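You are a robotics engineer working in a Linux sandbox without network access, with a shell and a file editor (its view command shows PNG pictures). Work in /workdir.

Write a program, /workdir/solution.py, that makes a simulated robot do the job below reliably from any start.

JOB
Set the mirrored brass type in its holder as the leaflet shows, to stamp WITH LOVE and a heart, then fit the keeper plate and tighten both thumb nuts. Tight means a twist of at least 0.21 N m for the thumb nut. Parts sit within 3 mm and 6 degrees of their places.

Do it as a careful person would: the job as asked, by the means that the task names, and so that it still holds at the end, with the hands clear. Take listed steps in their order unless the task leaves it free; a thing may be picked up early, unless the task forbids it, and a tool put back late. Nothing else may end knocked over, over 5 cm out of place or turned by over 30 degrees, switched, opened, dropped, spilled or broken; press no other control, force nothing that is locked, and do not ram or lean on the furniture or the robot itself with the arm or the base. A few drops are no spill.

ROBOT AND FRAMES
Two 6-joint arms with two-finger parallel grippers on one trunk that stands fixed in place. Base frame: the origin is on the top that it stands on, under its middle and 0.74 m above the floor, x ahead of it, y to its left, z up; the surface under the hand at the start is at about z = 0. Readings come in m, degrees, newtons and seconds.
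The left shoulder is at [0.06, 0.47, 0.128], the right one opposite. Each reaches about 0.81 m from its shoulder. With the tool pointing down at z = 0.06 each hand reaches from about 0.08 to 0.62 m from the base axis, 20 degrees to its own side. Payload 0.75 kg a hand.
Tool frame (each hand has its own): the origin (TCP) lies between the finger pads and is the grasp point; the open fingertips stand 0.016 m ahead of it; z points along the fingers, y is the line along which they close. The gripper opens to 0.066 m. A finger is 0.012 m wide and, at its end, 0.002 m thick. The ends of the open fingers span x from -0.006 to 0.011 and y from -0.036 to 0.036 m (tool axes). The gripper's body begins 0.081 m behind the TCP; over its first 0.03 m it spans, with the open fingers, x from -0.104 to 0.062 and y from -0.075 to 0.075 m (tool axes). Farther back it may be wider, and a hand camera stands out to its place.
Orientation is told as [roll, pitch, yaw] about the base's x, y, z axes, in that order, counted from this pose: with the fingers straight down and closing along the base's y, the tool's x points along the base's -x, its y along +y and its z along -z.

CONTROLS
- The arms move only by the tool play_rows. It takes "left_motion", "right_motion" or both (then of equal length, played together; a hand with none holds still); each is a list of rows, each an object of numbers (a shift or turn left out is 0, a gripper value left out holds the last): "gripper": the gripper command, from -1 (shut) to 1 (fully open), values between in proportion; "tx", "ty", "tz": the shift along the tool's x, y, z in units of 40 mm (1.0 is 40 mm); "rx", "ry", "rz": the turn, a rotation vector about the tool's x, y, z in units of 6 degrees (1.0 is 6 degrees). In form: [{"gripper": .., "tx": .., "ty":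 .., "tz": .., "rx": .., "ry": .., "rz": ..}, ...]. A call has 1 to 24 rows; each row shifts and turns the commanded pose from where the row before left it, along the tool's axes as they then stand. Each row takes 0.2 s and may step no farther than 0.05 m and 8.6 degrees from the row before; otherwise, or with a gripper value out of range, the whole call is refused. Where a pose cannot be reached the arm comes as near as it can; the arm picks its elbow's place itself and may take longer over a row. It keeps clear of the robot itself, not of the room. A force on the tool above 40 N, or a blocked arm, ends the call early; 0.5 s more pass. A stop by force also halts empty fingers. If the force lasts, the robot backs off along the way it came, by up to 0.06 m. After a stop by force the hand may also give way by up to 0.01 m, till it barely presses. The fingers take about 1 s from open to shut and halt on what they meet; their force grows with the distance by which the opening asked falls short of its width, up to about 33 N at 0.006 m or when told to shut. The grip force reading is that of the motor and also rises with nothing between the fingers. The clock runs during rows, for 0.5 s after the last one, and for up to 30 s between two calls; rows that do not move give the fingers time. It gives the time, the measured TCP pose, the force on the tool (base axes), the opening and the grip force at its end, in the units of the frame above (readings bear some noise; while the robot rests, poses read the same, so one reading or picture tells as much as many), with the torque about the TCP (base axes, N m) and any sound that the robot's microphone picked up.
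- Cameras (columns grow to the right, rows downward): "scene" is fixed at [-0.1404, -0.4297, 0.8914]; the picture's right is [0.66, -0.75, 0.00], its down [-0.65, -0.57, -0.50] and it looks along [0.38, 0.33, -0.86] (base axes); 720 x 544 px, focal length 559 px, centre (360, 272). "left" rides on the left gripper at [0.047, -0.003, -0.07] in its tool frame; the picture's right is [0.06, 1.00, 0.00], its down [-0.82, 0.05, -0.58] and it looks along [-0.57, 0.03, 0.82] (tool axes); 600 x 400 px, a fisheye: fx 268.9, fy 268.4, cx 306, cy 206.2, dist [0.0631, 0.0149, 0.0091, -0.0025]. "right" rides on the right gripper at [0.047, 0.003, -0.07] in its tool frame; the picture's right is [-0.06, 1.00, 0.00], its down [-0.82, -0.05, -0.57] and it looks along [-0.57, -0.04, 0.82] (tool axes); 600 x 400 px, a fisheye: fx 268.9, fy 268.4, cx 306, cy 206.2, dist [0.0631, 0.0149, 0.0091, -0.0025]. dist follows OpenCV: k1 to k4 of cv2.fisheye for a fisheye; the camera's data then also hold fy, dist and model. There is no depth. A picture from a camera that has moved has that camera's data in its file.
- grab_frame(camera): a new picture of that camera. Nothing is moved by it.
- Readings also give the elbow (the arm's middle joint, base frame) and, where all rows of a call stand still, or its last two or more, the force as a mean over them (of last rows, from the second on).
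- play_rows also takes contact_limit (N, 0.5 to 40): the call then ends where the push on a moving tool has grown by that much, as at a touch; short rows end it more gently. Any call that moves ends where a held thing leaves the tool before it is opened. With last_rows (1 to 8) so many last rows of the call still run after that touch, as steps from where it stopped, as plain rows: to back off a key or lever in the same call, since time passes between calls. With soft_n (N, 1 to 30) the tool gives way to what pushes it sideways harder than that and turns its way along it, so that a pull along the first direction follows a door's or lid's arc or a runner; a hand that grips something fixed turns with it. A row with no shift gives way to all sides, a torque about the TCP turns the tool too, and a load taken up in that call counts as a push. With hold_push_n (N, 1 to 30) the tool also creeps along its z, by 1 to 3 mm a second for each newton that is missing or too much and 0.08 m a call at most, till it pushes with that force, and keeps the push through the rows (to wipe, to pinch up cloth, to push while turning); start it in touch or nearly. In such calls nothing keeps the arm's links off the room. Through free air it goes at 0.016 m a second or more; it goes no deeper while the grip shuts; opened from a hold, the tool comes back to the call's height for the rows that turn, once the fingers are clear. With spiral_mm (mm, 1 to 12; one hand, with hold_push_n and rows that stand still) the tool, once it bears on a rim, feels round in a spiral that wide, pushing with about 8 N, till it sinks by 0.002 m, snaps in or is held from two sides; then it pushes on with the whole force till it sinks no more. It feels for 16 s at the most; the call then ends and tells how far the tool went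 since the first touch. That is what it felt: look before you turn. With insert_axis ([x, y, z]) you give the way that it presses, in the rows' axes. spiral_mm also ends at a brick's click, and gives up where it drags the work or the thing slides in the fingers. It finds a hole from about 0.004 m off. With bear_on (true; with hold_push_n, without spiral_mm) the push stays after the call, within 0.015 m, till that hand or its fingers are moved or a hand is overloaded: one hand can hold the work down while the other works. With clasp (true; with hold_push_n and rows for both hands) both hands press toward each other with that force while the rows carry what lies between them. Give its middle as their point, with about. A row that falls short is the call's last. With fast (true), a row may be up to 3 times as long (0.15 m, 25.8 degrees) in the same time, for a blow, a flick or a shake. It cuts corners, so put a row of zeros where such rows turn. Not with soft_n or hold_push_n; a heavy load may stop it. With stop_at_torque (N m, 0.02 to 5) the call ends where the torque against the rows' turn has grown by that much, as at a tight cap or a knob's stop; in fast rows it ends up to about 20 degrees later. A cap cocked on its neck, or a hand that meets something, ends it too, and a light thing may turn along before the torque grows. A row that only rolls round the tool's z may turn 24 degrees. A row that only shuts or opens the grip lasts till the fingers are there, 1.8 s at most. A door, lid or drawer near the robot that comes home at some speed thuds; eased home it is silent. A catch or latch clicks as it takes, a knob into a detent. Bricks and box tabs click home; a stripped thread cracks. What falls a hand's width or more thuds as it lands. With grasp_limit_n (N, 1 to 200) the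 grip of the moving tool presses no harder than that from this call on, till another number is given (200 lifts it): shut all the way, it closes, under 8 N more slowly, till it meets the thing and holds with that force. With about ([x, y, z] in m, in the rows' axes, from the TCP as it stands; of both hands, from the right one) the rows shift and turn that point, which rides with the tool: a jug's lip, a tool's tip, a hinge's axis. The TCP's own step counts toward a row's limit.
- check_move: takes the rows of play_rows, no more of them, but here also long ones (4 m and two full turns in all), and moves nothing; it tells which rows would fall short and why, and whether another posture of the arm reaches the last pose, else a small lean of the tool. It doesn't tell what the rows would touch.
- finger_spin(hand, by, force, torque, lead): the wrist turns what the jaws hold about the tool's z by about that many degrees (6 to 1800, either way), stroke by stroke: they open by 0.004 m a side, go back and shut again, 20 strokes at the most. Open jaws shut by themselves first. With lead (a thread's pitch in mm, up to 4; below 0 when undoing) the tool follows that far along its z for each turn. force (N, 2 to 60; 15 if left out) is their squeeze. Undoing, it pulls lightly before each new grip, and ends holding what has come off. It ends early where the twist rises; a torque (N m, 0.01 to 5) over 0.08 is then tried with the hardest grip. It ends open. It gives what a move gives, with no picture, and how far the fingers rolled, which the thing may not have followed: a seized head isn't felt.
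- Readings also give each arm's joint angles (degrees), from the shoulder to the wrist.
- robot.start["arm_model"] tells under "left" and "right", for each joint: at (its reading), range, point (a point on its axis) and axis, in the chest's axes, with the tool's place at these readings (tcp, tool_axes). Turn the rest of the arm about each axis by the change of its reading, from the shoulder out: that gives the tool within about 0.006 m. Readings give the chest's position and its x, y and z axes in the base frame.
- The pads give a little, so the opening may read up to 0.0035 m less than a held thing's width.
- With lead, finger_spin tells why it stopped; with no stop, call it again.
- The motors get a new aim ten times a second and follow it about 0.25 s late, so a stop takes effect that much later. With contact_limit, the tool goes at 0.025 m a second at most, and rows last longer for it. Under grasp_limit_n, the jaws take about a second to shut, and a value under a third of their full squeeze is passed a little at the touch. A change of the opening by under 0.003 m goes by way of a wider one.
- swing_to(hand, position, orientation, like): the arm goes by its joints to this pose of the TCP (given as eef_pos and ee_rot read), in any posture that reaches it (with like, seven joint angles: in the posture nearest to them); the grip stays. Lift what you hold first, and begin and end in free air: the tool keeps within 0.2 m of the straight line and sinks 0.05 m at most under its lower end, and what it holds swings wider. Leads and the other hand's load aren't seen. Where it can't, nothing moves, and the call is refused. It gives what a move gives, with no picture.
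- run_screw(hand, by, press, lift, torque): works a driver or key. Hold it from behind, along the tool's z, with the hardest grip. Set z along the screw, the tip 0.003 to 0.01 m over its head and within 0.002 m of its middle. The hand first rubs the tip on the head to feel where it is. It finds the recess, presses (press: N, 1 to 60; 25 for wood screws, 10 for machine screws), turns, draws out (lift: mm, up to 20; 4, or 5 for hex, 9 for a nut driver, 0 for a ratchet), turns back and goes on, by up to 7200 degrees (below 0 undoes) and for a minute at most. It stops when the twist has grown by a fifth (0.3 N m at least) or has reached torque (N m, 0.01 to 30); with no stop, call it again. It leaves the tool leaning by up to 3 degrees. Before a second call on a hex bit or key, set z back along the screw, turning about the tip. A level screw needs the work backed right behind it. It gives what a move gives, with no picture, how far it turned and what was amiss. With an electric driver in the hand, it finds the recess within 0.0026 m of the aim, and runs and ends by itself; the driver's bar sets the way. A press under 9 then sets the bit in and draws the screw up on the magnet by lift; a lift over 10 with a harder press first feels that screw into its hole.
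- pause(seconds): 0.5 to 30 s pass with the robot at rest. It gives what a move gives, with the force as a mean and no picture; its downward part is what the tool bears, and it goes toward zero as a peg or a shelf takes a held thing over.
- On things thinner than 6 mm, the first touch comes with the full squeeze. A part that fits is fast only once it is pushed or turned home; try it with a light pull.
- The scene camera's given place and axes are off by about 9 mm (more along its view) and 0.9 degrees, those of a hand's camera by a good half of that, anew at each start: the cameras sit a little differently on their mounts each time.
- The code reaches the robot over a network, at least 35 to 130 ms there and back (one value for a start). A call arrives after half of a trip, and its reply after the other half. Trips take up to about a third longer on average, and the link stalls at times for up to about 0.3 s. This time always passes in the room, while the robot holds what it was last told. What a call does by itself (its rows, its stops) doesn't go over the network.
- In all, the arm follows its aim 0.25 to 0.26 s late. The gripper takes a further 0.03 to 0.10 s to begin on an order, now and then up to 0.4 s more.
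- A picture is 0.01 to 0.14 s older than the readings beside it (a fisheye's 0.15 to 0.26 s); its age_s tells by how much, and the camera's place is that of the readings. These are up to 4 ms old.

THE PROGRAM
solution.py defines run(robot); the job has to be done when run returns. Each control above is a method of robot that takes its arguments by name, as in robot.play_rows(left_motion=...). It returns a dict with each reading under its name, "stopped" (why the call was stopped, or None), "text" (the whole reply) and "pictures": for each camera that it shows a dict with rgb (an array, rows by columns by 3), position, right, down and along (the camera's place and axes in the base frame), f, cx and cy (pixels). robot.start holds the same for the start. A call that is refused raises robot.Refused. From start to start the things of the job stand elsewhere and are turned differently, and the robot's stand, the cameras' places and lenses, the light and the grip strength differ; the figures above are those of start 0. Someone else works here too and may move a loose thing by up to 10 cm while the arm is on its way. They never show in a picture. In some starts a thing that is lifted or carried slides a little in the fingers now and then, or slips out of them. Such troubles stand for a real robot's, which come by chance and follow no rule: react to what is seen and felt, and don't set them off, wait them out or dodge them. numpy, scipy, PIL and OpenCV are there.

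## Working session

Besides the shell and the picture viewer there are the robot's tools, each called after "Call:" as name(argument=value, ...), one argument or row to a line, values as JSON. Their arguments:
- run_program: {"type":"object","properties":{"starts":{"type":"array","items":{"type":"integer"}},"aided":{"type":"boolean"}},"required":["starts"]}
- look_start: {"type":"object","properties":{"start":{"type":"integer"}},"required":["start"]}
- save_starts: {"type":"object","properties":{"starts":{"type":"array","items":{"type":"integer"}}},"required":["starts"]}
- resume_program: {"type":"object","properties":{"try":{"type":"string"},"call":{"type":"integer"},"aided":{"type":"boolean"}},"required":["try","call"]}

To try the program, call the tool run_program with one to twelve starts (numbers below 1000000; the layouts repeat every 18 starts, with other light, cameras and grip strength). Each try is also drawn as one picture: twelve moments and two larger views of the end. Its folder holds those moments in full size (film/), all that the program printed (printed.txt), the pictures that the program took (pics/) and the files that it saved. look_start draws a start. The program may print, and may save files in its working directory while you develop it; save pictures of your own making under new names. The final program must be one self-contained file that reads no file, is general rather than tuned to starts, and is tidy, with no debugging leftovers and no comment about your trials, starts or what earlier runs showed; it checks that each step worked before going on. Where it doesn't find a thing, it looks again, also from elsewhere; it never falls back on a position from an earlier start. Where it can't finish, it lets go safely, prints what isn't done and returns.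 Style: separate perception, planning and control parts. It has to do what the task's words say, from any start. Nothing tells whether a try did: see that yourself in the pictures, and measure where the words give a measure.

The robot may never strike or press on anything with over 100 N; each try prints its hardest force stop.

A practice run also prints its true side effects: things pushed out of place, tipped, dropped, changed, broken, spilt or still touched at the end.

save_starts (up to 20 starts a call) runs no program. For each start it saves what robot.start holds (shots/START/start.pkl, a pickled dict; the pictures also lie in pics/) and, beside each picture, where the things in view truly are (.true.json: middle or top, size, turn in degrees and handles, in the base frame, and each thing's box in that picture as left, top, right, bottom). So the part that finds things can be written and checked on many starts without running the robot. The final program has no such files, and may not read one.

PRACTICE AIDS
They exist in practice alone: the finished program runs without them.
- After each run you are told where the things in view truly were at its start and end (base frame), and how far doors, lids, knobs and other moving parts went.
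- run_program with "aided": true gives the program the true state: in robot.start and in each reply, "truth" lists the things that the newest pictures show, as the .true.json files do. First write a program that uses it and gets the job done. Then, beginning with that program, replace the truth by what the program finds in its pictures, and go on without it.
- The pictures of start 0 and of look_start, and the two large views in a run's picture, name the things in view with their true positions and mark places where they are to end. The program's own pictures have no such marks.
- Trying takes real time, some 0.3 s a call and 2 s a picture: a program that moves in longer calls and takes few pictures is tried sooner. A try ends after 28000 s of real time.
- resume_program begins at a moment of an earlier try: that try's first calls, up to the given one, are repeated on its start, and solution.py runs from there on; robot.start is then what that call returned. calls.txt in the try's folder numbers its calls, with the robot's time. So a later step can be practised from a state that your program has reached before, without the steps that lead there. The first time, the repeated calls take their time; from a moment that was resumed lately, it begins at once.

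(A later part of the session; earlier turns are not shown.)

```bash
cd /workdir; cat src/f_world.py
```

```text
# ======================================================================================
# Perception: what is where
# ======================================================================================

TABLE = ((-0.06, 0.57), (-0.56, 0.56))
HOLDER_TRUST = stiffness(2 * MM, 0.7 * MM, 0.4 * MM, [0.15 * DEG] * 2, 1.5 * DEG)
PUSHED = stiffness([8 * MM] * 2, 0.5 * MM, [0.2 * DEG] * 2, 4 * DEG)
IN_FINGERS = stiffness(3 * MM, 0.5 * MM, 2 * MM, 3 * DEG, 7 * DEG, 2 * DEG)
PAD = shift(3.5 * MM, 0, 13 * MM)  # where the fingers hold a thing, in the tool frame


def slot_pose(index):
    """The place of a block of the row, in the holder's frame."""
    return shift(0, (index - (len(ROW) - 1) / 2) * PITCH, SLOT_FLOOR)


def gap_between(first, second):
    """By how much two poses of the holder or of the keeper differ at the studs."""
    return length(apply(first, STUDS) - apply(second, STUDS)).max()


class World:
    """The things on the table, as far as they have been seen."""

    def __init__(self, poses, leaflet, feet):
        self.board, self.leaflet = poses["board"], leaflet
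        self.holder = Thing(HOLDER, poses["holder"], "holder")
        self.keeper = Thing(KEEPER, poses["keeper"], "keeper")
        self.anchor = poses["holder"]  # the holder's pose as it was seen from many sides
        self.loose = []  # blocks and nuts that lie about
        self.row = []  # the blocks in the slot, from right to left
        self.fitted = []  # the keeper and the nuts, once they are on the holder
        self.travel = {}  # how far each nut on a stud has yet to run down
        self.tight = []  # the nuts that have been tightened
        self.mirages = []  # what looked like a nut but was none
        self.fixtures = [(self.board, [BOARD] + RESTS), (leaflet, [box(20, 215, -10, 310, x=17)]),
                         (np.eye(4), POST_FOOT), (POST_LEAN, POST)]
        self.fixtures += [(shift(foot[0], foot[1], 0), ARM_FOOT) for foot in feet]

    @property
    def blocks(self):
        return [thing for thing in self.loose if thing.shape is not NUT]

    @property
    def nuts(self):
        return [thing for thing in self.loose if thing.shape is NUT]

    @property
    def strays(self):
        """The loose blocks that lie on the holder."""
        return [block for block in self.blocks
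                if (np.abs(apply(inverse(self.holder.pose), block.middle)[:2]) < (24 * MM, 130 * MM)).all()]

    @property
    def holder_shape(self):
        return CLOSED_HOLDER if self.keeper in self.fitted else OPEN_HOLDER

    def solids(self, without=()):
        """Poses and boxes of everything that may be in the way."""
        things = dict.fromkeys([self.holder, self.keeper] + self.loose + self.row + self.fitted)
        return (self.fixtures + [(self.holder.pose, STUDS)]
                + [(t.pose, t.shape.solid) for t in things if t not in without])

    def ground(self, points):
        """Height of what lies under points: the table, the board, the holder's rails or slot, or the keeper."""
        height = np.zeros(points.shape[:-1])
        for where, top in ((self.board, BOARD[1]), (self.holder.pose, (22 * MM, 128 * MM, RAIL_TOP)),
                           (self.holder.pose, (11 * MM, SLOT_HALF, SLOT_FLOOR)),
                           (self.keeper.pose, (21 * MM, 128 * MM, KEEPER.height))):
            local = apply(inverse(where), points)
            over = (np.abs(local[..., :2]) < top[:2]).all(-1)
            height = np.where(over, points[..., 2] - local[..., 2] + top[2], height)
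        return height

    def taken(self, points):
        """Which points lie in grey things or behind the leaflet."""
        local = apply(inverse(self.leaflet), points)
        result = (local[..., 0] > -8 * MM) & (np.abs(local[..., 1]) < 0.225)
        things = self.nuts + self.mirages + (self.fitted[1:] if self.fitted else [self.holder, self.keeper])
        for where, boxes in self.fixtures[2:] + [(thing.pose, thing.shape.solid) for thing in things]:
            result |= box_distance(apply(inverse(where), points), np.array(boxes)).min(-1) < 11 * MM
        return result

    def forget(self, thing):
        for things in self.loose, self.row, self.fitted:
            if thing in things:
                things.remove(thing)

    def find_bars(self, pictures):
        """Finds the holder and the keeper anew, in case that they have been moved."""
        where = find_bar(pictures, self.holder_shape, self.board, HOLDER_HEIGHTS, hints=[self.anchor])
        if where is None:
            raise Setback("the holder is not to be seen")
        self.anchor = where if where[:3, 0] @ self.anchor[:3, 0] > 0 else where @ pose(rot_z(180 * DEG))
        self.move_holder(self.anchor)
        if self.keeper not in self.fitted:
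            found = find_bar(pictures, KEEPER, self.board, KEEPER_HEIGHTS, where, [self.keeper.pose])
            self.keeper.pose = self.keeper.pose if found is None else found

    def take_stock(self, pictures, area=TABLE):
        """Forgets what the pictures no longer show in an area and adds what is new there."""
        for thing in list(self.loose):
            views = best_views(pictures, thing.middle, 3)
            if views and all(low < v < high for v, (low, high) in zip(thing.middle, area)):
                if not self.refit(thing, views, (5, 2.5), 3 * MM):
                    self.loose.remove(thing)
        for block in find_blocks(pictures, area, self.ground, self.blocks + self.row):
            if not self.taken(block.middle[None])[0] or block.middle[0] < self.leaflet[0, 3] + 0.01:
                self.name_block(block, best_views(pictures, block.middle + 15 * MM * UP, 3))
                self.loose.append(block)
        wanted = 2 - sum(thing.shape is NUT for thing in self.loose + self.fitted)
        for nut in find_nuts(pictures, area, self.ground, self.taken)[:wanted] if wanted > 0 else []:
            self.add_nut(nut)

    def add_nut(self, nut):
        """Notes a nut that has been seen, on a stud or lying about."""
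        self.forget(nut)
        local = inverse(self.holder.pose) @ nut.pose
        aside = length(np.abs(local[:2, 3]) - (0, STUD_OFFSET))
        if self.fitted and aside / (11 * MM) + tilt_of(local[:3, 2]) / (30 * DEG) < 1:
            self.fitted.append(nut)
            self.travel[nut] = np.clip(local[2, 3] - KEEPER_TOP, 0, THREAD_LENGTH)
        else:
            self.loose.append(nut)

    def refit(self, thing, pictures, reaches, within):
        """Fits a loose thing anew; false if it is not seen within this distance of its place."""
        near = [t for t in self.loose if t is not thing and length(t.middle - thing.middle) < 60 * MM]
        views = [p.without([t for t in near if length(t.middle - p.camera[:3, 3])
                            < length(thing.middle - p.camera[:3, 3])]) for p in pictures]
        trial = copy.copy(thing)
        if thing.shape is NUT:
            trial.pose, merit = fit_nut(views, [thing.pose], square(within, 1 * MM), ON_TABLE)
            seen = merit > 0.7
        else:
            seen = fit_block(views, trial, reaches, trust_about(thing.pose, ON_TABLE)) > 0.4
        if not seen or length(trial.middle - thing.middle) > within:
            return False
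        thing.pose = trial.pose
        return True

    def name_block(self, block, pictures):
        """Reads the letter of a standing block; gives by how much it beats the next likeliest."""
        if not block.standing or not pictures:
            return 0.0
        if block.shape is BLANK:
            block.name = "blank"
            return 1.0
        readings = read_letter(pictures, block.pose)
        first, second = sorted(readings, key=lambda name: -readings[name][0])[:2]
        block.name = first if readings[first][0] > 0.6 else None
        block.pose = readings[first][1] if block.name else block.pose
        return (readings[first][0] - readings[second][0]) / (1.02 - readings[second][0]) if block.name else 0.0

    def examine(self, thing, picture):
        """Measures a loose thing from close by; false if it is not there."""
        if thing is self.keeper:
            where, share = fit_shape([picture.without(self.loose)], KEEPER, thing.pose, (8, 4, 2), HOLDER_TRUST)
            thing.pose = where if share > 0.5 else thing.pose
            return share > 0.5
        if thing.shape is NUT:
            # From straight above, a collar may give away a nut that is upside down; how it leans hardly shows.
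            guesses = [thing.pose] + [flipped(thing.pose)] * (thing.standing and not thing.sure)
            where, merit = fit_nut([picture], guesses, square(12 * MM, 1.5 * MM), ON_TABLE)
            log('   loose', round(merit, 2), round(tilt_of(thing.pose[:3, 2]) / DEG), round(tilt_of(where[:3, 2]) / DEG))
            seen = merit > (0.8 if thing.standing else 0.55)
            thing.pose = where if seen else thing.pose
            return seen
        name, thing.name = thing.name, None
        there = thing.standing and self.refit(thing, [picture], (9, 4, 2.5), 5 * MM)
        if not there or thing.shape is BLANK:
            others = [block for block in self.blocks + self.row if block is not thing]
            found, area = search_block([picture], thing.middle, self.ground, others)
            if area < 100:
                thing.name = name
                return False
            if length(found.middle - thing.middle) < 9 * MM and thing.views:
                found, _ = search_block([picture] + thing.views, thing.middle, self.ground, others)
            thing.shape, thing.pose, thing.views = found.shape, found.pose, found.views
        thing.views = thing.views + [picture]
        lead = self.name_block(thing, [picture])
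        thing.sure = lead > 0.5 or (thing.sure and thing.name == name)
        self.refit(thing, [picture], (3, 2), 5 * MM)
        return True

    def refit_bar(self, pictures, shape, where):
        """Fits the holder or the keeper, which may have been pushed, to pictures that show both its ends."""
        views = [picture.without(self.loose + self.row + self.fitted[1:]) for picture in pictures]
        return max((fit_shape(views, shape, where @ shift(0, along * MM, 0), (12, 6, 3, 2), PUSHED)
                    for along in (0, 8, -8)), key=lambda fit: fit[1])

    def examine_keeper(self, pictures):
        """Measures the loose keeper; false if it is not there."""
        where, share = self.refit_bar(pictures, KEEPER, self.keeper.pose)
        log('  keeper seen', round(share, 2), step_between(self.keeper.pose, where)/([MM]*3+[DEG]*3))
        if share > 0.6 and gap_between(where, self.keeper.pose) > 1.5 * MM:
            self.keeper.pose = where
        return share > 0.6

    def anchor_holder(self, pictures):
        """Measures the holder from several sides; false if it is not there."""
        where, share = self.refit_bar(pictures, self.holder_shape, self.anchor)
        log('  ANCHOR', round(share, 2), step_between(self.anchor, where)/([MM]*3+[DEG]*3))
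        if share > 0.45 and gap_between(where, self.anchor) > 1.5 * MM:
            self.anchor = where
        self.move_holder(self.anchor)
        return share > 0.45

    def examine_around(self, thing, picture):
        """Measures the blocks next to a thing."""
        for other in self.blocks:
            if other is not thing and length(other.middle - thing.middle) < 45 * MM:
                self.refit(other, [picture], (4, 2.5), 3 * MM)

    def move_holder(self, where):
        change = where @ inverse(self.holder.pose)
        self.holder.pose = where
        for thing in self.row + self.fitted:
            thing.pose = change @ thing.pose

    def examine_holder(self, picture, held=(), wary=False):
        """Measures the open holder from close by; false if it is not there or, to the wary, may have been pushed."""
        def likeness(start):
            return fit_shape(views, OPEN_HOLDER, start, (6, 3, 2), HOLDER_TRUST)[1]

        self.move_holder(self.anchor)
        views = [picture.without([*self.row, *self.loose, *held])]
        where, share = fit_shape(views, HOLDER, self.anchor, (6, 3, 2), HOLDER_TRUST)
        log('  holder', step_between(self.anchor, where)/([MM]*3+[DEG]*3), round(share, 2))
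        for along in (0, 8 * MM, -8 * MM) if wary else ():
            pushed, _ = fit_shape(views, OPEN_HOLDER, self.anchor @ shift(0, along, 0), (20, 10, 5), PUSHED)
            if gap_between(pushed, where) > 2.5 * MM and likeness(pushed) > likeness(where) + 0.04:
                log('  PUSHED?', step_between(self.anchor, pushed)/([MM]*3+[DEG]*3), likeness(pushed), likeness(where))
                return False
        self.move_holder(where if share > 0.33 else self.anchor)
        return share > 0.33

    def pin_holder(self, point):
        """Moves the holder so that the nearer stud is at a point; the other one moves least."""
        x, y, _ = apply(inverse(self.holder.pose), point)
        end = math.copysign(STUD_OFFSET, y)
        self.anchor = self.holder.pose @ pose(rot_z(-x / (2 * end)), (x / 2, y - end, 0))
        self.move_holder(self.anchor)

    def examine_stud(self, picture, seat):
        """Measures the stud whose tip is at a seat; false if it is not there."""
        tip = find_stud(picture, self.holder.pose @ seat)
        if tip is not None:
            self.pin_holder(tip)
        return tip is not None

    def examine_row(self, picture, blocks):
        """Measures blocks in the slot by their letters; gives those that were not seen there."""
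        def measure(block):
            for along in 0, -3 * MM, 3 * MM:
                upright = self.holder.pose @ shift(0, along, 0) @ self.seat(block)
                likeness, where = read_letter([picture], upright, (0,), [block.name])[block.name]
                trial = Thing(LETTER, where, block.name)
                if likeness > (0.8 if along else 0.7) and fit_glyph([picture], trial) > 0.5:
                    block.pose = trial.pose
                    return True
            return False

        return [block for block in blocks if block.shape is LETTER and not measure(block)]

    def row_misses(self, pictures):
        """How far each letter that these pictures show misses its place."""
        misses = {}
        for picture in pictures:
            if self.examine_holder(picture):
                unseen = self.examine_row(picture, self.row)
                log('  misses', *['-' if b in unseen or b.shape is BLANK else f'{self.miss(b) / MM:.1f}' for b in self.row])
                for block in self.row:
                    if block.shape is LETTER and block not in unseen:
                        misses.setdefault(block, []).append(self.miss(block))
        return {block: np.mean(values) for block, values in misses.items()}

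    def examine_nut(self, picture, nut):
        """Measures a nut on its stud; false if it is not seen to sit square there."""
        expected = self.on_stud(nut)
        where, merit = fit_nut([picture], [expected, flipped(expected)], square(7 * MM, 1 * MM), ON_TABLE)
        log('  nut', np.round([merit, where[2, 2]], 2), step_between(expected, where)[:3] / MM)
        seen = merit > 0.8 and where[2, 2] > 0
        if seen:
            self.pin_holder(where[:3, 3])
        nut.pose = self.on_stud(nut)
        return seen

    def on_stud(self, nut):
        """The pose that a nut should have on its stud."""
        stud = math.copysign(STUD_OFFSET, self.seat(nut)[1, 3])
        return self.holder.pose @ shift(0, stud, KEEPER_TOP + max(self.travel[nut], 0))

    def run_down(self, nut, angle):
        """Notes that a nut has been turned clockwise by an angle."""
        before = max(self.travel[nut], 0)
        self.travel[nut] = min(self.travel[nut] - THREAD * angle / (360 * DEG), THREAD_LENGTH)
        nut.pose = nut.pose @ shift(0, 0, max(self.travel[nut], 0) - before)

    def seat(self, block):
        """The pose, in the holder's frame, of a block that stands on the floor of the slot."""
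        local = inverse(self.holder.pose) @ block.pose
        return pose(rot_z(heading(local[:3, 0])), (local[0, 3], local[1, 3], SLOT_FLOOR))

    def miss(self, block):
        """How far a block of the row stands to the left of its place."""
        return self.seat(block)[1, 3] - slot_pose(self.row.index(block))[1, 3]


def fit_held_keeper(picture, keeper, pad):
    """Only its far end is seen, and seems a little too far off, so that only a large shift along its length is told."""
    def fits(starts, trust):
        return sorted((fit_shape([picture], KEEPER, start @ pose(rot_x(tip * DEG)), (12, 6, 3, 2), trust)
                       for start in starts for tip in (0, -3, 3)), key=lambda fit: -fit[1])

    trust = trust_about(keeper.pose, IN_FINGERS, pad)
    free = fits([keeper.pose @ shift(0, along * MM, 0) for along in (0, -5, 5)], trust)[:5]
    slid = np.median([(where[:3, 3] - keeper.pose[:3, 3]) @ pad[:3, 0] for where, _ in free]) + 1.6 * MM
    start = shift(*slid * pad[:3, 0]) @ keeper.pose if abs(slid) > 3 * MM else keeper.pose
    where, share = fits([start], trust + stiffness(1, 0.03 * MM, 1, 1, 0.5 * DEG, 1))[0]
    log('   keeper held', round(slid / MM, 1), round(share, 2))
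    return where if share > 0.5 else None


def fit_held_nut(picture, nut, pad):
    guesses = [pad @ pose(rot_y(angle * DEG)) @ inverse(pad) @ nut.pose for angle in (0, 14, -14, 28, -28)]
    offsets = np.arange(-8, 9)[:, None] * MM * pad[:3, 0]
    where, merit = fit_nut([picture], guesses, offsets, IN_FINGERS + stiffness([1] * 3, [2 * DEG] * 3), pad)
    log('   nut held', round(merit, 2))
    return where if merit > 0.7 else None


def fit_held_block(picture, block, pad):
    """Brass behind the block may lead a fit astray and make it seem tipped, so that the least tipped is preferred."""
    fits = []
    for along, reaches in [(x, (7, 3, 2)) for x in (0, -1.5, 1.5, -3, 3)] + [(0, (20, 12, 6, 3, 2))]:
        trial = Thing(block.shape, shift(*along * MM * pad[:3, 0]) @ block.pose, block.name)
        share = fit_block([picture], trial, reaches, trust_about(block.pose, IN_FINGERS, pad))
        if share > 0.5:
            fits.append((share - 0.06 * length(step_between(block.pose, trial.pose)[3:]) / DEG, trial.pose))
    return max(fits, key=lambda fit: fit[0], default=(0, None))[1]


def examine_held(thing, picture):
    """Measures how a thing sits in the fingers; false if it is not seen there."""
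    fit = {KEEPER: fit_held_keeper, NUT: fit_held_nut}.get(thing.shape, fit_held_block)
    where = fit(picture, thing, picture.camera @ inverse(picture.eye.mount) @ PAD)
    thing.pose = thing.pose if where is None else where
    return where is not None
```

```bash
cd /workdir; cat src/m_control.py; cat dev/m_h.py; cat dev/hooks.py; cat dev/env.py; cat /tmp/t4.py
```

```text
# ======================================================================================
# Control: the arms
# ======================================================================================

class Rig:
    """The robot with its latest readings and its two hands."""

    def __init__(self, robot):
        self.robot, self.readings = robot, robot.start
        self.hands = [Hand(self, "left", 1), Hand(self, "right", -1)]

    def call(self, control, **arguments):
        try:
            reply = getattr(self.robot, control)(**arguments)
        except self.robot.Refused as refusal:
            raise Setback(f"{control} was refused: {refusal}") from refusal
        if "left_eef_pos" in reply:
            self.readings = reply
        return reply


class Hand:
    """One arm, moved by true poses.

    Friction lets each joint stand still while its command crosses a dead band. The hand keeps
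    track of how far the command lies from the middle of that band (the lead) and takes up the slack.
    """

    STILL = np.array([0.06, 0.08, 0.1, 0.1, 0.1, 0.1]) * DEG

    def __init__(self, rig, name, side):
        self.rig, self.name, self.side = rig, name, side
        self.linkage = Linkage(rig.readings, name)
        self.eye = Eye(self.linkage, rig.readings["pictures"][name], self.read_pose())
        self.lead = np.zeros(6)
        self.held = None  # the Grip on what the hand holds
        self.failed = []  # tool poses at which a grasp has failed

    def read(self, key):
        return self.rig.readings[f"{self.name}_{key}"]

    def read_pose(self):
        roll, pitch, yaw = np.array(self.read("ee_rot")) * DEG
        return tool_pose(self.read("eef_pos"), yaw, pitch, roll)

    @property
    def joints(self):
        return self.linkage.solve(self.read_pose())

    @property
    def tool(self):
        return self.eye.tool(self.joints)

    @property
    def opening(self):
        return self.read("gripper_width")

    @property
    def twist(self):
        """The torque, friction included, with which the wrist rolls clockwise."""
        return float(-self.read_pose()[:3, 2] @ self.read("ft_torque"))

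    @property
    def carried(self):
        """The pose of the thing that is held."""
        return self.tool @ inverse(self.held.tool)

    @property
    def skin(self):
        """Points on the fingers and on what they hold."""
        if self.held:
            return np.vstack([finger_skin(self.held.width), self.held.load])
        return finger_skin(FULL_OPENING)

    def look(self):
        data = self.rig.call("grab_frame", camera=self.name)["pictures"][self.name]
        picture = Picture(data["rgb"], self.eye, self.joints, self.opening)
        picture.cover_fingers()
        return picture

    def send(self, rows, **options):
        """Plays rows; false if the torque that was asked for has ended them."""
        for start in range(0, len(rows), 24):
            before = self.joints
            reply = self.rig.call("play_rows", **{f"{self.name}_motion": rows[start:start + 24]}, **options)
            self.lead = self.lead + before - self.joints  # what the hand grips may have pulled the arm along
            if reply["stopped"]:
                self.lead = np.zeros(6)
                if "stop_at_torque" in options and "torque" in reply["stopped"]:
                    return False
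                raise Setback(f"the {self.name} arm was stopped: {reply['stopped']}")
        return True

    def grip(self, opening):
        self.send([{"gripper": 2 * opening / FULL_OPENING - 1}])

    def roll(self, angle, step=24 * DEG, torque=None, rest=0):
        """Rolls the wrist alone, clockwise as seen from above; true if that torque has stopped it."""
        count = max(math.ceil(abs(angle) / step), 1)
        rows = [{"rz": float(angle / count / (6 * DEG))}] * count + [{}] * rest
        if not self.send(rows, **({"stop_at_torque": torque} if torque else {})):
            return True
        self.lead[5] = math.copysign(self.dead_band(self.joints)[1][5], angle)
        return False

    def dead_band(self, joints):
        """Middle and half width of each joint's dead band; the shoulder's grows with the reach."""
        upper, fore, _ = self.linkage.links
        reach = upper * math.sin(joints[1]) + fore * math.sin(joints[1] + joints[2]) - 0.45
        return (np.array([0, -3.4 * reach, 0, 0, 0, 0]) * DEG,
                np.array([0.3, 0.58 + 1.3 * reach, 0.4, 0.12, 0.13, 0.27]) * DEG)

    def follow(self, goals, opening=None, touch=False, rest=0):
        """Leads the joints through a list of goals; with touch, something may hold them back."""
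        first = self.joints
        at, side = first, np.zeros(6)
        commands = [first + self.dead_band(first)[0] + self.lead]
        for goal in goals:
            moves = np.abs(goal - at) > self.STILL
            side, at = np.where(moves, np.sign(goal - at), side), np.where(moves, goal, at)
            for joints in [first, goal] if len(commands) == 1 and len(goals) > 1 else [goal]:
                middle, band = self.dead_band(joints)
                commands.append(joints + middle + side * band)
        poses = [self.linkage.forward(command) for command in commands]
        poses[1:] = [part for a, b in zip(poses, poses[1:]) for part in divided(a, b, 0.13, 24 * DEG)]
        steps = [step_between(a, b) / ([40 * MM] * 3 + [6 * DEG] * 3) for a, b in zip(poses, poses[1:])]
        rows = [dict(zip(("tx", "ty", "tz", "rx", "ry", "rz"), map(float, step))) for step in steps]
        if opening is not None:
            rows[0]["gripper"] = 2 * opening / FULL_OPENING - 1
        self.send(rows + [{}] * rest, fast=any(length(s[:3]) > 1.24 or length(s[3:]) > 1.42 for s in steps))
        middle, band = self.dead_band(self.joints)
        self.lead = commands[-1] - middle - self.joints
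        if not touch:
            travel = np.abs(self.joints - first)
            driven = (side != 0) & (travel > self.STILL)
            surprise = np.where(driven, side * band, np.clip(self.lead, -band, band)) - self.lead
            self.lead += surprise * (1 if travel.max() > 12 * DEG or np.abs(surprise).max() > 0.9 * DEG else 0.5)

    def move(self, *targets, step=12 * MM, **options):
        """Goes through tool poses on straight lines."""
        poses = (self.tool,) + targets
        goals = [self.eye.joints(part) for a, b in zip(poses, poses[1:]) for part in divided(a, b, step, 8 * DEG)]
        self.follow(eased(self.joints, goals), **options)

    def carry(self, *targets, **options):
        """The same with poses of the thing that is held."""
        self.move(*(target @ self.held.tool for target in targets), **options)

    def rise(self):
        """Goes straight up to the height for travel."""
        target = lifted(self.tool, self.skin)
        if target[2, 3] > self.tool[2, 3] + 5 * MM:
            self.move(target, step=15 * MM, rest=1)
# stress test of the row: blocks are dropped over the holder or tipped over in the slot
def _tr(rig):
    r=rig.robot.grab_frame(camera='scene'); _N[0]+=1
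    tr=r.get('truth') or []; tr=tr['things'] if isinstance(tr,dict) else tr
    _DATA.setdefault('truth',{})[_N[0]]=tr; Hi=inverse(_W[0].holder.pose); out=[]
    for t in tr:
        p=apply(Hi,t['centre'])
        if 'block' in t['name'] and abs(p[0])<.04 and abs(p[1])<.14: out.append((p[1],f"{_short(t['name'])[:2]}{np.round(p*1e3).astype(int).tolist()}/{t['tilt']}".replace(', ',',')))
    return ' '.join(s for _,s in sorted(out))
_S=int(os.getcwd().split('start')[-1].split('_')[0]); _R=np.random.default_rng(_S); _W=[]
_TODO={int(k):int(v) for k,v in zip((_R.integers(1,4),_R.integers(4,7),_R.integers(7,9)),_R.permutation(4))}
_step=Job.step
def _st(self):
    _check(self); _dump(); _step(self)
Job.step=_st
_sb=Job.set_block
def _s2(self,hand,seat):
    w=self.world; kind=_TODO.get(len(w.row))
    if kind is None: return _sb(self,hand,seat)
    del _TODO[len(w.row)]; log('SCENARIO',kind,len(w.row))
    if kind<3:
        at=[shift(_R.uniform(-.004,.004),_R.uniform(.003,.012),0),shift(_R.uniform(-.003,.003),-_R.uniform(.006,.013),0),shift(_R.uniform(-.014,.014),_R.uniform(-.02,.02),0)][kind]
        t=w.holder.pose@at@seat@pose(rot_x(_R.uniform(-15,15)*DEG)@rot_z(_R.uniform(-15,15)*DEG*(kind==2)))
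        self.hover(hand,t@hand.held.tool); hand.grip(.04); hand.rig.call('pause',seconds=1); hand.grip(0); log('DROPPED',_tr(self.rig)); self.check_hold(hand)
    _sb(self,hand,seat); b=w.row[-1]
    m=Planner(w,self.hands,b,[]).moves(b.pose,True)[0]; self.hover(m.hand,b.pose@m.grip.tool); self.grasp(m); h=m.hand; s=w.seat(b)
    h.carry(w.holder.pose@shift(0,.002,.004)@s); h.carry(w.holder.pose@shift(0,s[1,3]+.009,SLOT_FLOOR+.002)@pose(rot_x(-33*DEG))@shift(0,-s[1,3]-.007,-SLOT_FLOOR)@s,touch=True)
    self.let_go(h,w.holder.pose@s); log('TIPPED',_tr(self.rig))
Job.set_block=_s2
_er=Job.even_row
def _e2(self): log('TRUTH',_tr(self.rig)); _er(self)
Job.even_row=_e2
Job.undone=lambda self:ROW[len(self.world.row):]+['check']*bool(self.row_checks)
def run(robot):
    try:
        rig,world=_begin(robot); _W.append(world); job=Job(rig,world)
        job.work(); job.leave(); log('END',job.undone(),_tr(rig)); print('END',job.undone()); _check(job)
    except Exception: log(traceback.format_exc()); print('EXC')
    _dump()


# ---- dev hooks
import os,sys,pickle,time,json,glob,copy,traceback
np.set_printoptions(linewidth=220,precision=2,suppress=True)
_LOG=open('log.txt','a'); _PICS=[]; _DATA={}; _N=[0]; _RIG=[]
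def log(*a):
    print(f"[{_N[0]} t={_RIG[0].readings['t']:.0f} cpu={time.process_time():.0f}]" if _RIG else '',*a,file=_LOG,flush=True)
_call=Rig.call
def _c(self,control,**a):
    if not _RIG: _RIG.append(self)
    r=_call(self,control,**a); _N[0]+=1
    if r['stopped'] or control not in('play_rows','grab_frame') or 'sound' in r['text'].lower() or 'hear' in r['text'].lower(): log(control,{k:v for k,v in a.items() if 'motion' not in k},'STOP' if r['stopped'] else '',r['stopped'],'|',' / '.join(l for l in r['text'].split('\n') if not l.startswith(('left_','right_','chest','t:')))[:700])
    return r
Rig.call=_c
_look=Hand.look
def _l(self):
    p=_look(self); p.n=_N[0]; p.hand=self.name; _PICS.append((p.n,self.name,p.joints,p.opening,_DATA.get('tag'))); return p
Hand.look=_l
def _short(n): return n.replace('letter ','').replace(' type block','').replace('steel type ','').replace('black ','').replace('thumb ','').replace(' plate','')
def _truth():
    s=int(os.getcwd().split('start')[-1].split('_')[0]); d={}
    for f in glob.glob(f'/workdir/shots/{s%18}/pics/*.true.json'):
        for t in json.load(open(f))['things']:
            k=_short(t['name']); d[k+str(t['centre'][1]) if k=='nut' or k[:4]=='type' else k]=t
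    return d
def _dump(**k):
    _DATA.update(k); rig=_RIG[0]
    pickle.dump(dict(_DATA,pics=_PICS,start=_DATA.get('start0') or {k:v for k,v in rig.robot.start.items() if k not in('truth',)},eyes={h.name:(h.eye.values,h.eye.mount) for h in rig.hands}),open('dump.pkl','wb'))
def _state(job):
    w=job.world; th=list(dict.fromkeys([w.holder,w.keeper]+w.loose+w.row+w.fitted+[h.held.thing for h in job.hands if h.held])); ix=lambda L:[th.index(t) for t in L]
    return dict(n=_N[0],things=[(next(k for k in('HOLDER','KEEPER','LETTER','BLANK','NUT') if globals()[k] is t.shape),t.pose,t.name,t.sure) for t in th],loose=ix(w.loose),row=ix(w.row),fitted=ix(w.fitted),board=w.board,leaflet=w.leaflet,anchor=w.anchor,tight=ix(w.tight),travel={th.index(k):v for k,v in w.travel.items() if k in th},
        hands=[(h.eye.values,h.eye.mount,h.eye.balance,h.lead,h.held and(th.index(h.held.thing),h.held.tool,h.held.width,h.held.square)) for h in job.hands])
_CK={}
def _check(job):
    _CK[_N[0]]=_state(job); pickle.dump(_CK,open('ck.pkl','wb'))
def _restore(st,hands):
    for h,(v,m,wd,ld,_) in zip(hands,st['hands']): h.eye.set(v); h.eye.mount,h.lead=m,ld; h.eye.balance=wd if np.ndim(wd) else h.eye.balance
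    w=World(dict(board=st['board'],holder=np.eye(4),keeper=np.eye(4)),st['leaflet'],[apply(h.eye.base,h.eye.linkage.shoulder) for h in hands]); th=[]
    for k,p,n,su in st['things']: th.append(Thing(globals()[k],p,n)); th[-1].sure=su
    w.holder,w.keeper=th[:2]; w.anchor=st.get('anchor',w.holder.pose); w.travel={th[k]:v for k,v in st.get('travel',{}).items()}; w.tight=[th[i] for i in st.get('tight',[])]; w.loose,w.row,w.fitted=([th[i] for i in st[k]] for k in('loose','row','fitted'))
    for h,x in zip(hands,st['hands']): h.held=x[4] and Grip(th[x[4][0]],*x[4][1:],0)
    return w
def _begin(robot):
    "rig and world, from a checkpoint when resumed (dev/resume.txt: run folder and call)"
    if robot.start['t']>1:
        run,n=open('/workdir/dev/resume.txt').read().split(); D=pickle.load(open(f'/workdir/runs/{run}/dump.pkl','rb')); now=robot.start
        class R: start=D['start']
        rig=Rig(R); rig.robot=robot; rig.readings=dict(D['start'],**now); _RIG.append(rig); _N[0]=int(n); _DATA['start0']=D['start']; rig.call('pause',seconds=.5)
        return rig,_restore(pickle.load(open(f'/workdir/runs/{run}/ck.pkl','rb'))[int(n)],rig.hands)
    rig=Rig(robot); _DATA['tag']='survey'; w=explore(rig); _DATA['tag']='job'; return rig,w
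_MOV=[]; _DATA['mov']=_MOV; _send=Hand.send; _follow=Hand.follow
def _s(self,rows,**o):
    if not hasattr(self,'cmd'): self.cmd=self.read_pose()
    q0=self.joints; cs=[self.linkage.solve(self.cmd)]
    for r in rows:
        self.cmd=self.cmd@step_pose(np.array([r.get(k,0) for k in("tx","ty","tz","rx","ry","rz")])*([.04]*3+[6*DEG]*3)); cs.append(self.linkage.solve(self.cmd))
    try: return _send(self,rows,**o)
    finally: _MOV.append(dict(n=_N[0],hand=self.name,q0=q0,q1=self.joints,cs=np.array(cs),lead=self.lead.copy(),held=bool(self.held),fast=o.get('fast'),**self.__dict__.pop('info',{})))
def _f(self,goals,**o):
    self.info=dict(goal=goals[-1],touch=o.get('touch',False),rest=o.get('rest',0)); _follow(self,goals,**o)
Hand.send=_s; Hand.follow=_f
_print=print
def print(*a,**k):
    if k or not str(a[0]).startswith('Setback'): _print(*a,**k)
import os; os.environ['OPENBLAS_NUM_THREADS']='1'
import glob,pickle,json,sys,time,os
for _f in sorted(glob.glob('/workdir/src/[a-y]_*.py')): exec(compile(open(_f).read(),_f,'exec'))
np.set_printoptions(linewidth=220,precision=2,suppress=True,sign=" ",floatmode="fixed")
def rd(r,h): a=np.array(r[h+'_ee_rot'])*DEG; return tool_pose(r[h+'_eef_pos'],a[2],a[1],a[0])
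def save(f,a): cv2.imwrite(f,a[...,::-1] if a.ndim==3 else a)
def grid(ims,cols):
    ims=list(ims)
    while len(ims)%cols: ims.append(np.zeros_like(ims[0]))
    return np.vstack([np.hstack(ims[i:i+cols]) for i in range(0,len(ims),cols)])
def dots(a,uv,sc=1,col=(255,0,0),r=1):
    for u in np.reshape(uv,(-1,2)): cv2.circle(a,tuple(np.round(((u+.5)*sc-.5)*8).astype(int)),int(8*r),col,-1,cv2.LINE_AA,3)
def short(n): return n.replace('letter ','').replace(' type block','').replace('steel type ','').replace('black ','').replace('thumb ','').replace(' plate','')
def truth(s):
    d={}
    for f in glob.glob(f'/workdir/shots/{s%18}/pics/*.true.json'):
        for t in json.load(open(f))['things']:
            k=short(t['name']); d[k+str(t['centre'][1]) if k in('nut','type') or k[:4]=='type' else k]=t
    if 'keeper' in d:
        kx,ky,_=d['keeper']['centre']
        for k,(x,y) in dict(s=(.01,.2),n=(-.045,.2),a=(-.1,.23)).items(): d.setdefault(k,dict(centre=[kx+x,ky+y,.025],yaw=-90,tilt=0,foot_top_z=[.008,.042]))
    return d
def load5(s):
    log=pickle.load(open(f'/workdir/runs/005_start{s}/log.pkl','rb')); st=log[0][2]; last=st
    eyes={h:Eye(Linkage(st,h),st['pictures'][h],rd(st,h)) for h in('left','right')}; P={h:[] for h in eyes}
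    for name,kw,r in log[1:]:
        if name=='grab_frame':
            h=kw['camera']; P[h].append(Picture(r['pictures'][h]['rgb'],eyes[h],eyes[h].linkage.solve(rd(last,h)),last[h+'_gripper_width']))
        elif 'left_eef_pos' in r: last=r
    return eyes,P
def loadrun(run,cal=True,tags=None):
    "dump, eyes, pictures of a run"
    D=pickle.load(open(f'/workdir/runs/{run}/dump.pkl','rb')); st=D['start']
    eyes={h:Eye(Linkage(st,h),st['pictures'][h],rd(st,h)) for h in('left','right')}
    if cal:
        for h,e in eyes.items(): e.set(D['eyes'][h][0]); e.mount=D['eyes'][h][1]
    P=[]; F={h:sorted(glob.glob(f'/workdir/runs/{run}/pics/*_{h}.png'),key=lambda f:int(os.path.basename(f).split('_')[0]))[1:] for h in eyes}
    for n,h,q,w,tag in D['pics']:
        f=F[h].pop(0)
        if tags is not None and not tags(tag): continue
        p=Picture(cv2.imread(f)[...,::-1],eyes[h],q,w); p.n,p.hand,p.tag,p.file=n,h,tag,f; p.cover_fingers(); P.append(p)
    return D,eyes,P
SURV=['007_start2','007_start9','008_start1','008_start15','008_start16','008_start6','006_start4']+[f'005_start{s}' for s in(3,5,7,8,10,11)]
def loadsurvey(run):
    "calibrated survey (cached): eyes, pictures, poses, W, truth"
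    s=int(run.split('start')[1]); f=f'/tmp/sv_{run}.pkl'
    if run[:3]=='005': eyes,P=load5(s); P=P['left']+P['right']
    else: D,eyes,P=loadrun(run,False,lambda t:t in('survey',None))
    if os.path.exists(f):
        ps,E,C=pickle.load(open(f,'rb'))
        for h,e in eyes.items(): e.set(E[h][0]); e.mount,e.balance=E[h][1:]
        for p,c in zip(P,C): p.camera=c; p.cover_fingers()
    else:
        ps=calibrate(list(eyes.values()),P); pickle.dump((ps,{h:(e.values,e.mount,e.balance) for h,e in eyes.items()},[p.camera for p in P]),open(f,'wb'))
    T=truth(s); kc=np.array(T['keeper']['centre']); W=pose(rot_z(heading(ps['board'][:3,0])*(s!=15))); W[:2,3]=(ps['keeper'][:3,3]-W[:3,:3]@kc)[:2]
    return eyes,P,ps,W,T
def groundof(ps): return lambda p: np.where((np.abs(apply(inverse(ps['board']),p)[...,:2])<BOARD[1,:2]).all(-1),8*MM,0.)
def wire(a,p,shape,where,sc=1,o=(0,0),col=(255,0,0)):
    _,px,_,outer=shape.outline(p,where,False); dots(a,px[outer]-o,sc,col,.8); dots(a,px[~outer]-o,sc,(0,255,255),.6)
_h=open('/workdir/dev/hooks.py').read(); exec(_h[_h.index('def _restore'):_h.index('def _begin')])
def log(*a): print(*a)
def loadck(run,n=None,pics=False):
    "rig, world (at the last checkpoint <= n), pictures"
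    D=pickle.load(open(f'/workdir/runs/{run}/dump.pkl','rb')); CK=pickle.load(open(f'/workdir/runs/{run}/ck.pkl','rb'))
    class R: start=D['start']
    rig=Rig(R); w=_restore(CK[max([k for k in CK if n is None or k<=n] or [min(CK)])],rig.hands)
    if (rig.hands[0].eye.balance==1).all():
        P=[getpic(run,p[0],rig) for p in D['pics'][:22]]
        for h in rig.hands: h.eye.fit_balance([p for p in P if p.eye is h.eye])
    return rig,w
def getpic(run,n,rig):
    D=pickle.load(open(f'/workdir/runs/{run}/dump.pkl','rb')); i=[p[0] for p in D['pics']].index(n); _,h,q,w,_=D['pics'][i]
    F=sorted(glob.glob(f'/workdir/runs/{run}/pics/*_{h}.png'),key=lambda f:int(os.path.basename(f).split('_')[0])); own=[p[0] for p in D['pics'] if p[1]==h]
    f=F[len(F)-len(own)+own.index(n)]; p=Picture(cv2.imread(f)[...,::-1],rig.hands[h=='right'].eye,q,w); p.cover_fingers(); p.n=n; return p
exec(open('/workdir/dev/env.py').read())
run='035_start123'; rig,w=loadck(run,384); b=[b for b in w.blocks if not b.standing][0]
V=[getpic(run,n,rig) for n in (374,376,378,380)]
seed=b.middle; R=[]
others=w.row
for shape in LETTER,BLANK:
  for kind,rest in enumerate(rest_poses(shape)):
    for yaw in range(0,360,15):
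        where=pose(rot_z(yaw*DEG),(*seed[:2],0.004))@rest
        sc=sum(cover_scores(v,[(shape,where)],square(6*MM,2*MM),others) for v in V)[0]
        R.append((sc.max()/4,shape,kind,yaw,shift(*square(6*MM,2*MM)[sc.argmax()])@where))
R.sort(key=lambda r:-r[0]); best=[]
for sc,shape,kind,yaw,where in R[:10]:
    t=Thing(shape,where); s=fit_block(V,t,(6,4,2.5,2),trust_about(where,stiffness([5*MM]*3,[15*DEG]*3)))
    a=np.mean([cover_scores(v,[(shape,t.pose)],np.zeros((1,3)),others) for v in V]); best.append((a*(s+.5),t))
    print(round(sc),shape is LETTER,kind,yaw,'->',round(s,2),round(a),t.middle/MM,t.pose[2,:3])
t=max(best,key=lambda x:x[0])[1]
print('old',np.mean([cover_scores(v,[(b.shape,b.pose)],np.zeros((1,3)),others) for v in V]),fit_block(V,copy.copy(b),(2.5,),trust_about(b.pose,ON_TABLE)))
b.pose,b.shape=t.pose,t.shape
seats=[w.holder.pose@s for s in turned(slot_pose(6),(0,180))]
pl=Planner(w,rig.hands,b,seats); M=pl.moves(b.pose,False); print(len(M),[(m.hand.name,round(m.ease,2),round(m.grip.width*1e3),round(tilt_of(-(b.pose@m.grip.tool)[:3,2])/DEG)) for m in sorted(M,key=lambda m:-m.ease)[:8]])
m=pl.plan(); print(m and (m.hand.name,m.ease,m.grip.width))
```

```bash
cd /workdir; cat dev/ed.py; cat dev/build.sh; sed -n 1,235p src/b_models.py | grep -n -i -E "FINGER|PALM|BOARD|HOLDER|FOOT|SHANK|BLOCK_HALF|class Shape|def " | head -60; time python /tmp/t4.py
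```

```text
def sub(f,a,b,cnt=1):
    s=open(f).read(); assert s.count(a)>=1,(f,a); open(f,'w').write(s.replace(a,b,cnt))
def between(f,a,b,new):
    s=open(f).read(); i=s.index(a); j=s.index(b,i) if b else len(s); open(f,'w').write(s[:i]+new+s[j:])
B,C,D,T,F,G,M,N,P=(f'/workdir/src/{x}.py' for x in('b_models','c_vision','d_calibrate','e_things','f_world','g_plan','m_control','n_skills','p_job'))
#!/bin/sh
# usage: build.sh [dev main]   (without: the final program, log lines stripped)
cd /workdir; if [ -n "$1" ]; then cat src/[a-y]_*.py dev/hooks.py dev/$1 > solution.py; else cat src/[a-y]_*.py | grep -v '^ *log(' > solution.py; fi; python3 -m py_compile solution.py && rm -rf __pycache__ && wc -l solution.py
11:def box(half_x, half_y, bottom, top, x=0.0, y=0.0):
16:def frame_boxes(half_x, half_y, inner_x, inner_y, bottom, top):
25:def box_distance(points, boxes):
35:def warmth(colours):
40:def redness(colours):
45:def colourfulness(colours):
50:def yellowness(colours):
55:def brightness(colours):
59:class Shape:
67:    def __init__(self, boxes, spacing, cue, mirrors=True, black_top=False):
86:    def corners(self, grow=0.0):
90:    def cast(self, origin, rays):
105:    def outline(self, picture, where, fine):
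125:# The board, the keeper and the holder have their length along y and their underside at z = 0.
126:BOARD = box(120, 310, 0, 8)
129:HOLDER = Shape([box(27.7, 134.8, 0, 13.3)] + frame_boxes(22, 128.1, 11.8, 73.4, 13.3, 21.7), 8 * MM, warmth)
130:# To find the holder again, without and with the keeper on it, its short ends are given more weight.
131:OPEN_HOLDER, CLOSED_HOLDER = (Shape([*HOLDER.boxes, *keeper], np.array([2.5, 8, 8]) * MM, warmth)
135:HOLDER_HEIGHTS, KEEPER_HEIGHTS = (8 * MM, 3 * MM), (20 * MM, 7 * MM)  # at which they may lie
142:# A block has its axes like the holder's when it is set; it is a foot with a narrower shank.
143:FOOT_HALF, SHANK_HALF, BLOCK_HALF, FOOT_TOP = 10 * MM, 8 * MM, 7 * MM, 7 * MM
163:def arc(x, y, half_x, half_y, first, last):
190:    def __init__(self, name):
207:# Straight edges of a finger in the tool frame; y counts outward from the finger's tip.
208:FINGER_EDGES = np.array([[(-21.8, 5.6, -40), (-1.4, 0, 16)], [(-1.4, 0, 16), (8.4, 0, 16)],
210:FINGER_COVER = np.array([(-37, 9, -80), (-2.4, -1, 17), (9.5, -1, 17), (9.5, 3, 17), (18, 19, -18),
214:def finger_points():
215:    """Points on the skin of a finger; y counts outward from its tip."""
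226:FINGER = finger_points()
228:PALM = np.array([(x, y, z, 12) for x, z in ((53, -72), (53, -95), (35, -72)) for y in (-10, 10)]
232:POST_FOOT = [box(50, 28, 0, 50), box(28, 50, 0, 50), box(38, 38, 0, 100)]
234:ARM_FOOT = [box(102, 45, 0, 22), box(45, 102, 0, 22), box(78, 78, 0, 22), box(62, 62, 0, 150),
423 True 2 240 -> 0.74 526 [ 208.45 -207.85   11.95] [ 0.33  0.92 -0.21]
416 True 2 225 -> 0.72 524 [ 208.38 -207.89   11.98] [ 0.32  0.92 -0.21]
395 True 2 45 -> 0.5 398 [ 210.44 -207.04    8.29] [-0.13  0.99 -0.06]
370 True 2 60 -> 0.47 373 [ 209.69 -209.04   11.72] [-0.06  1.00  0.04]
356 True 3 225 -> 0.56 390 [ 208.59 -208.71   10.93] [-0.99  0.09 -0.08]
348 False 2 45 -> 0.47 344 [ 209.63 -206.23   10.64] [-0.10  0.99  0.09]
335 True 3 45 -> 0.54 356 [ 209.22 -208.61   11.76] [-0.99 -0.14 -0.06]
334 False 2 240 -> 0.6 401 [ 208.96 -206.97   13.68] [ 0.25  0.97  0.01]
334 False 2 225 -> 0.5 371 [ 209.26 -205.79   12.23] [ 0.15  0.98 -0.12]
333 True 3 240 -> 0.57 396 [ 208.62 -209.07   10.99] [-0.99  0.08 -0.14]
old 361.3722 0.48727272727272725
1 [('right', 0.05, 34, 51)]
None
real	0m4.267s
user	0m4.549s
sys	0m0.339s
```

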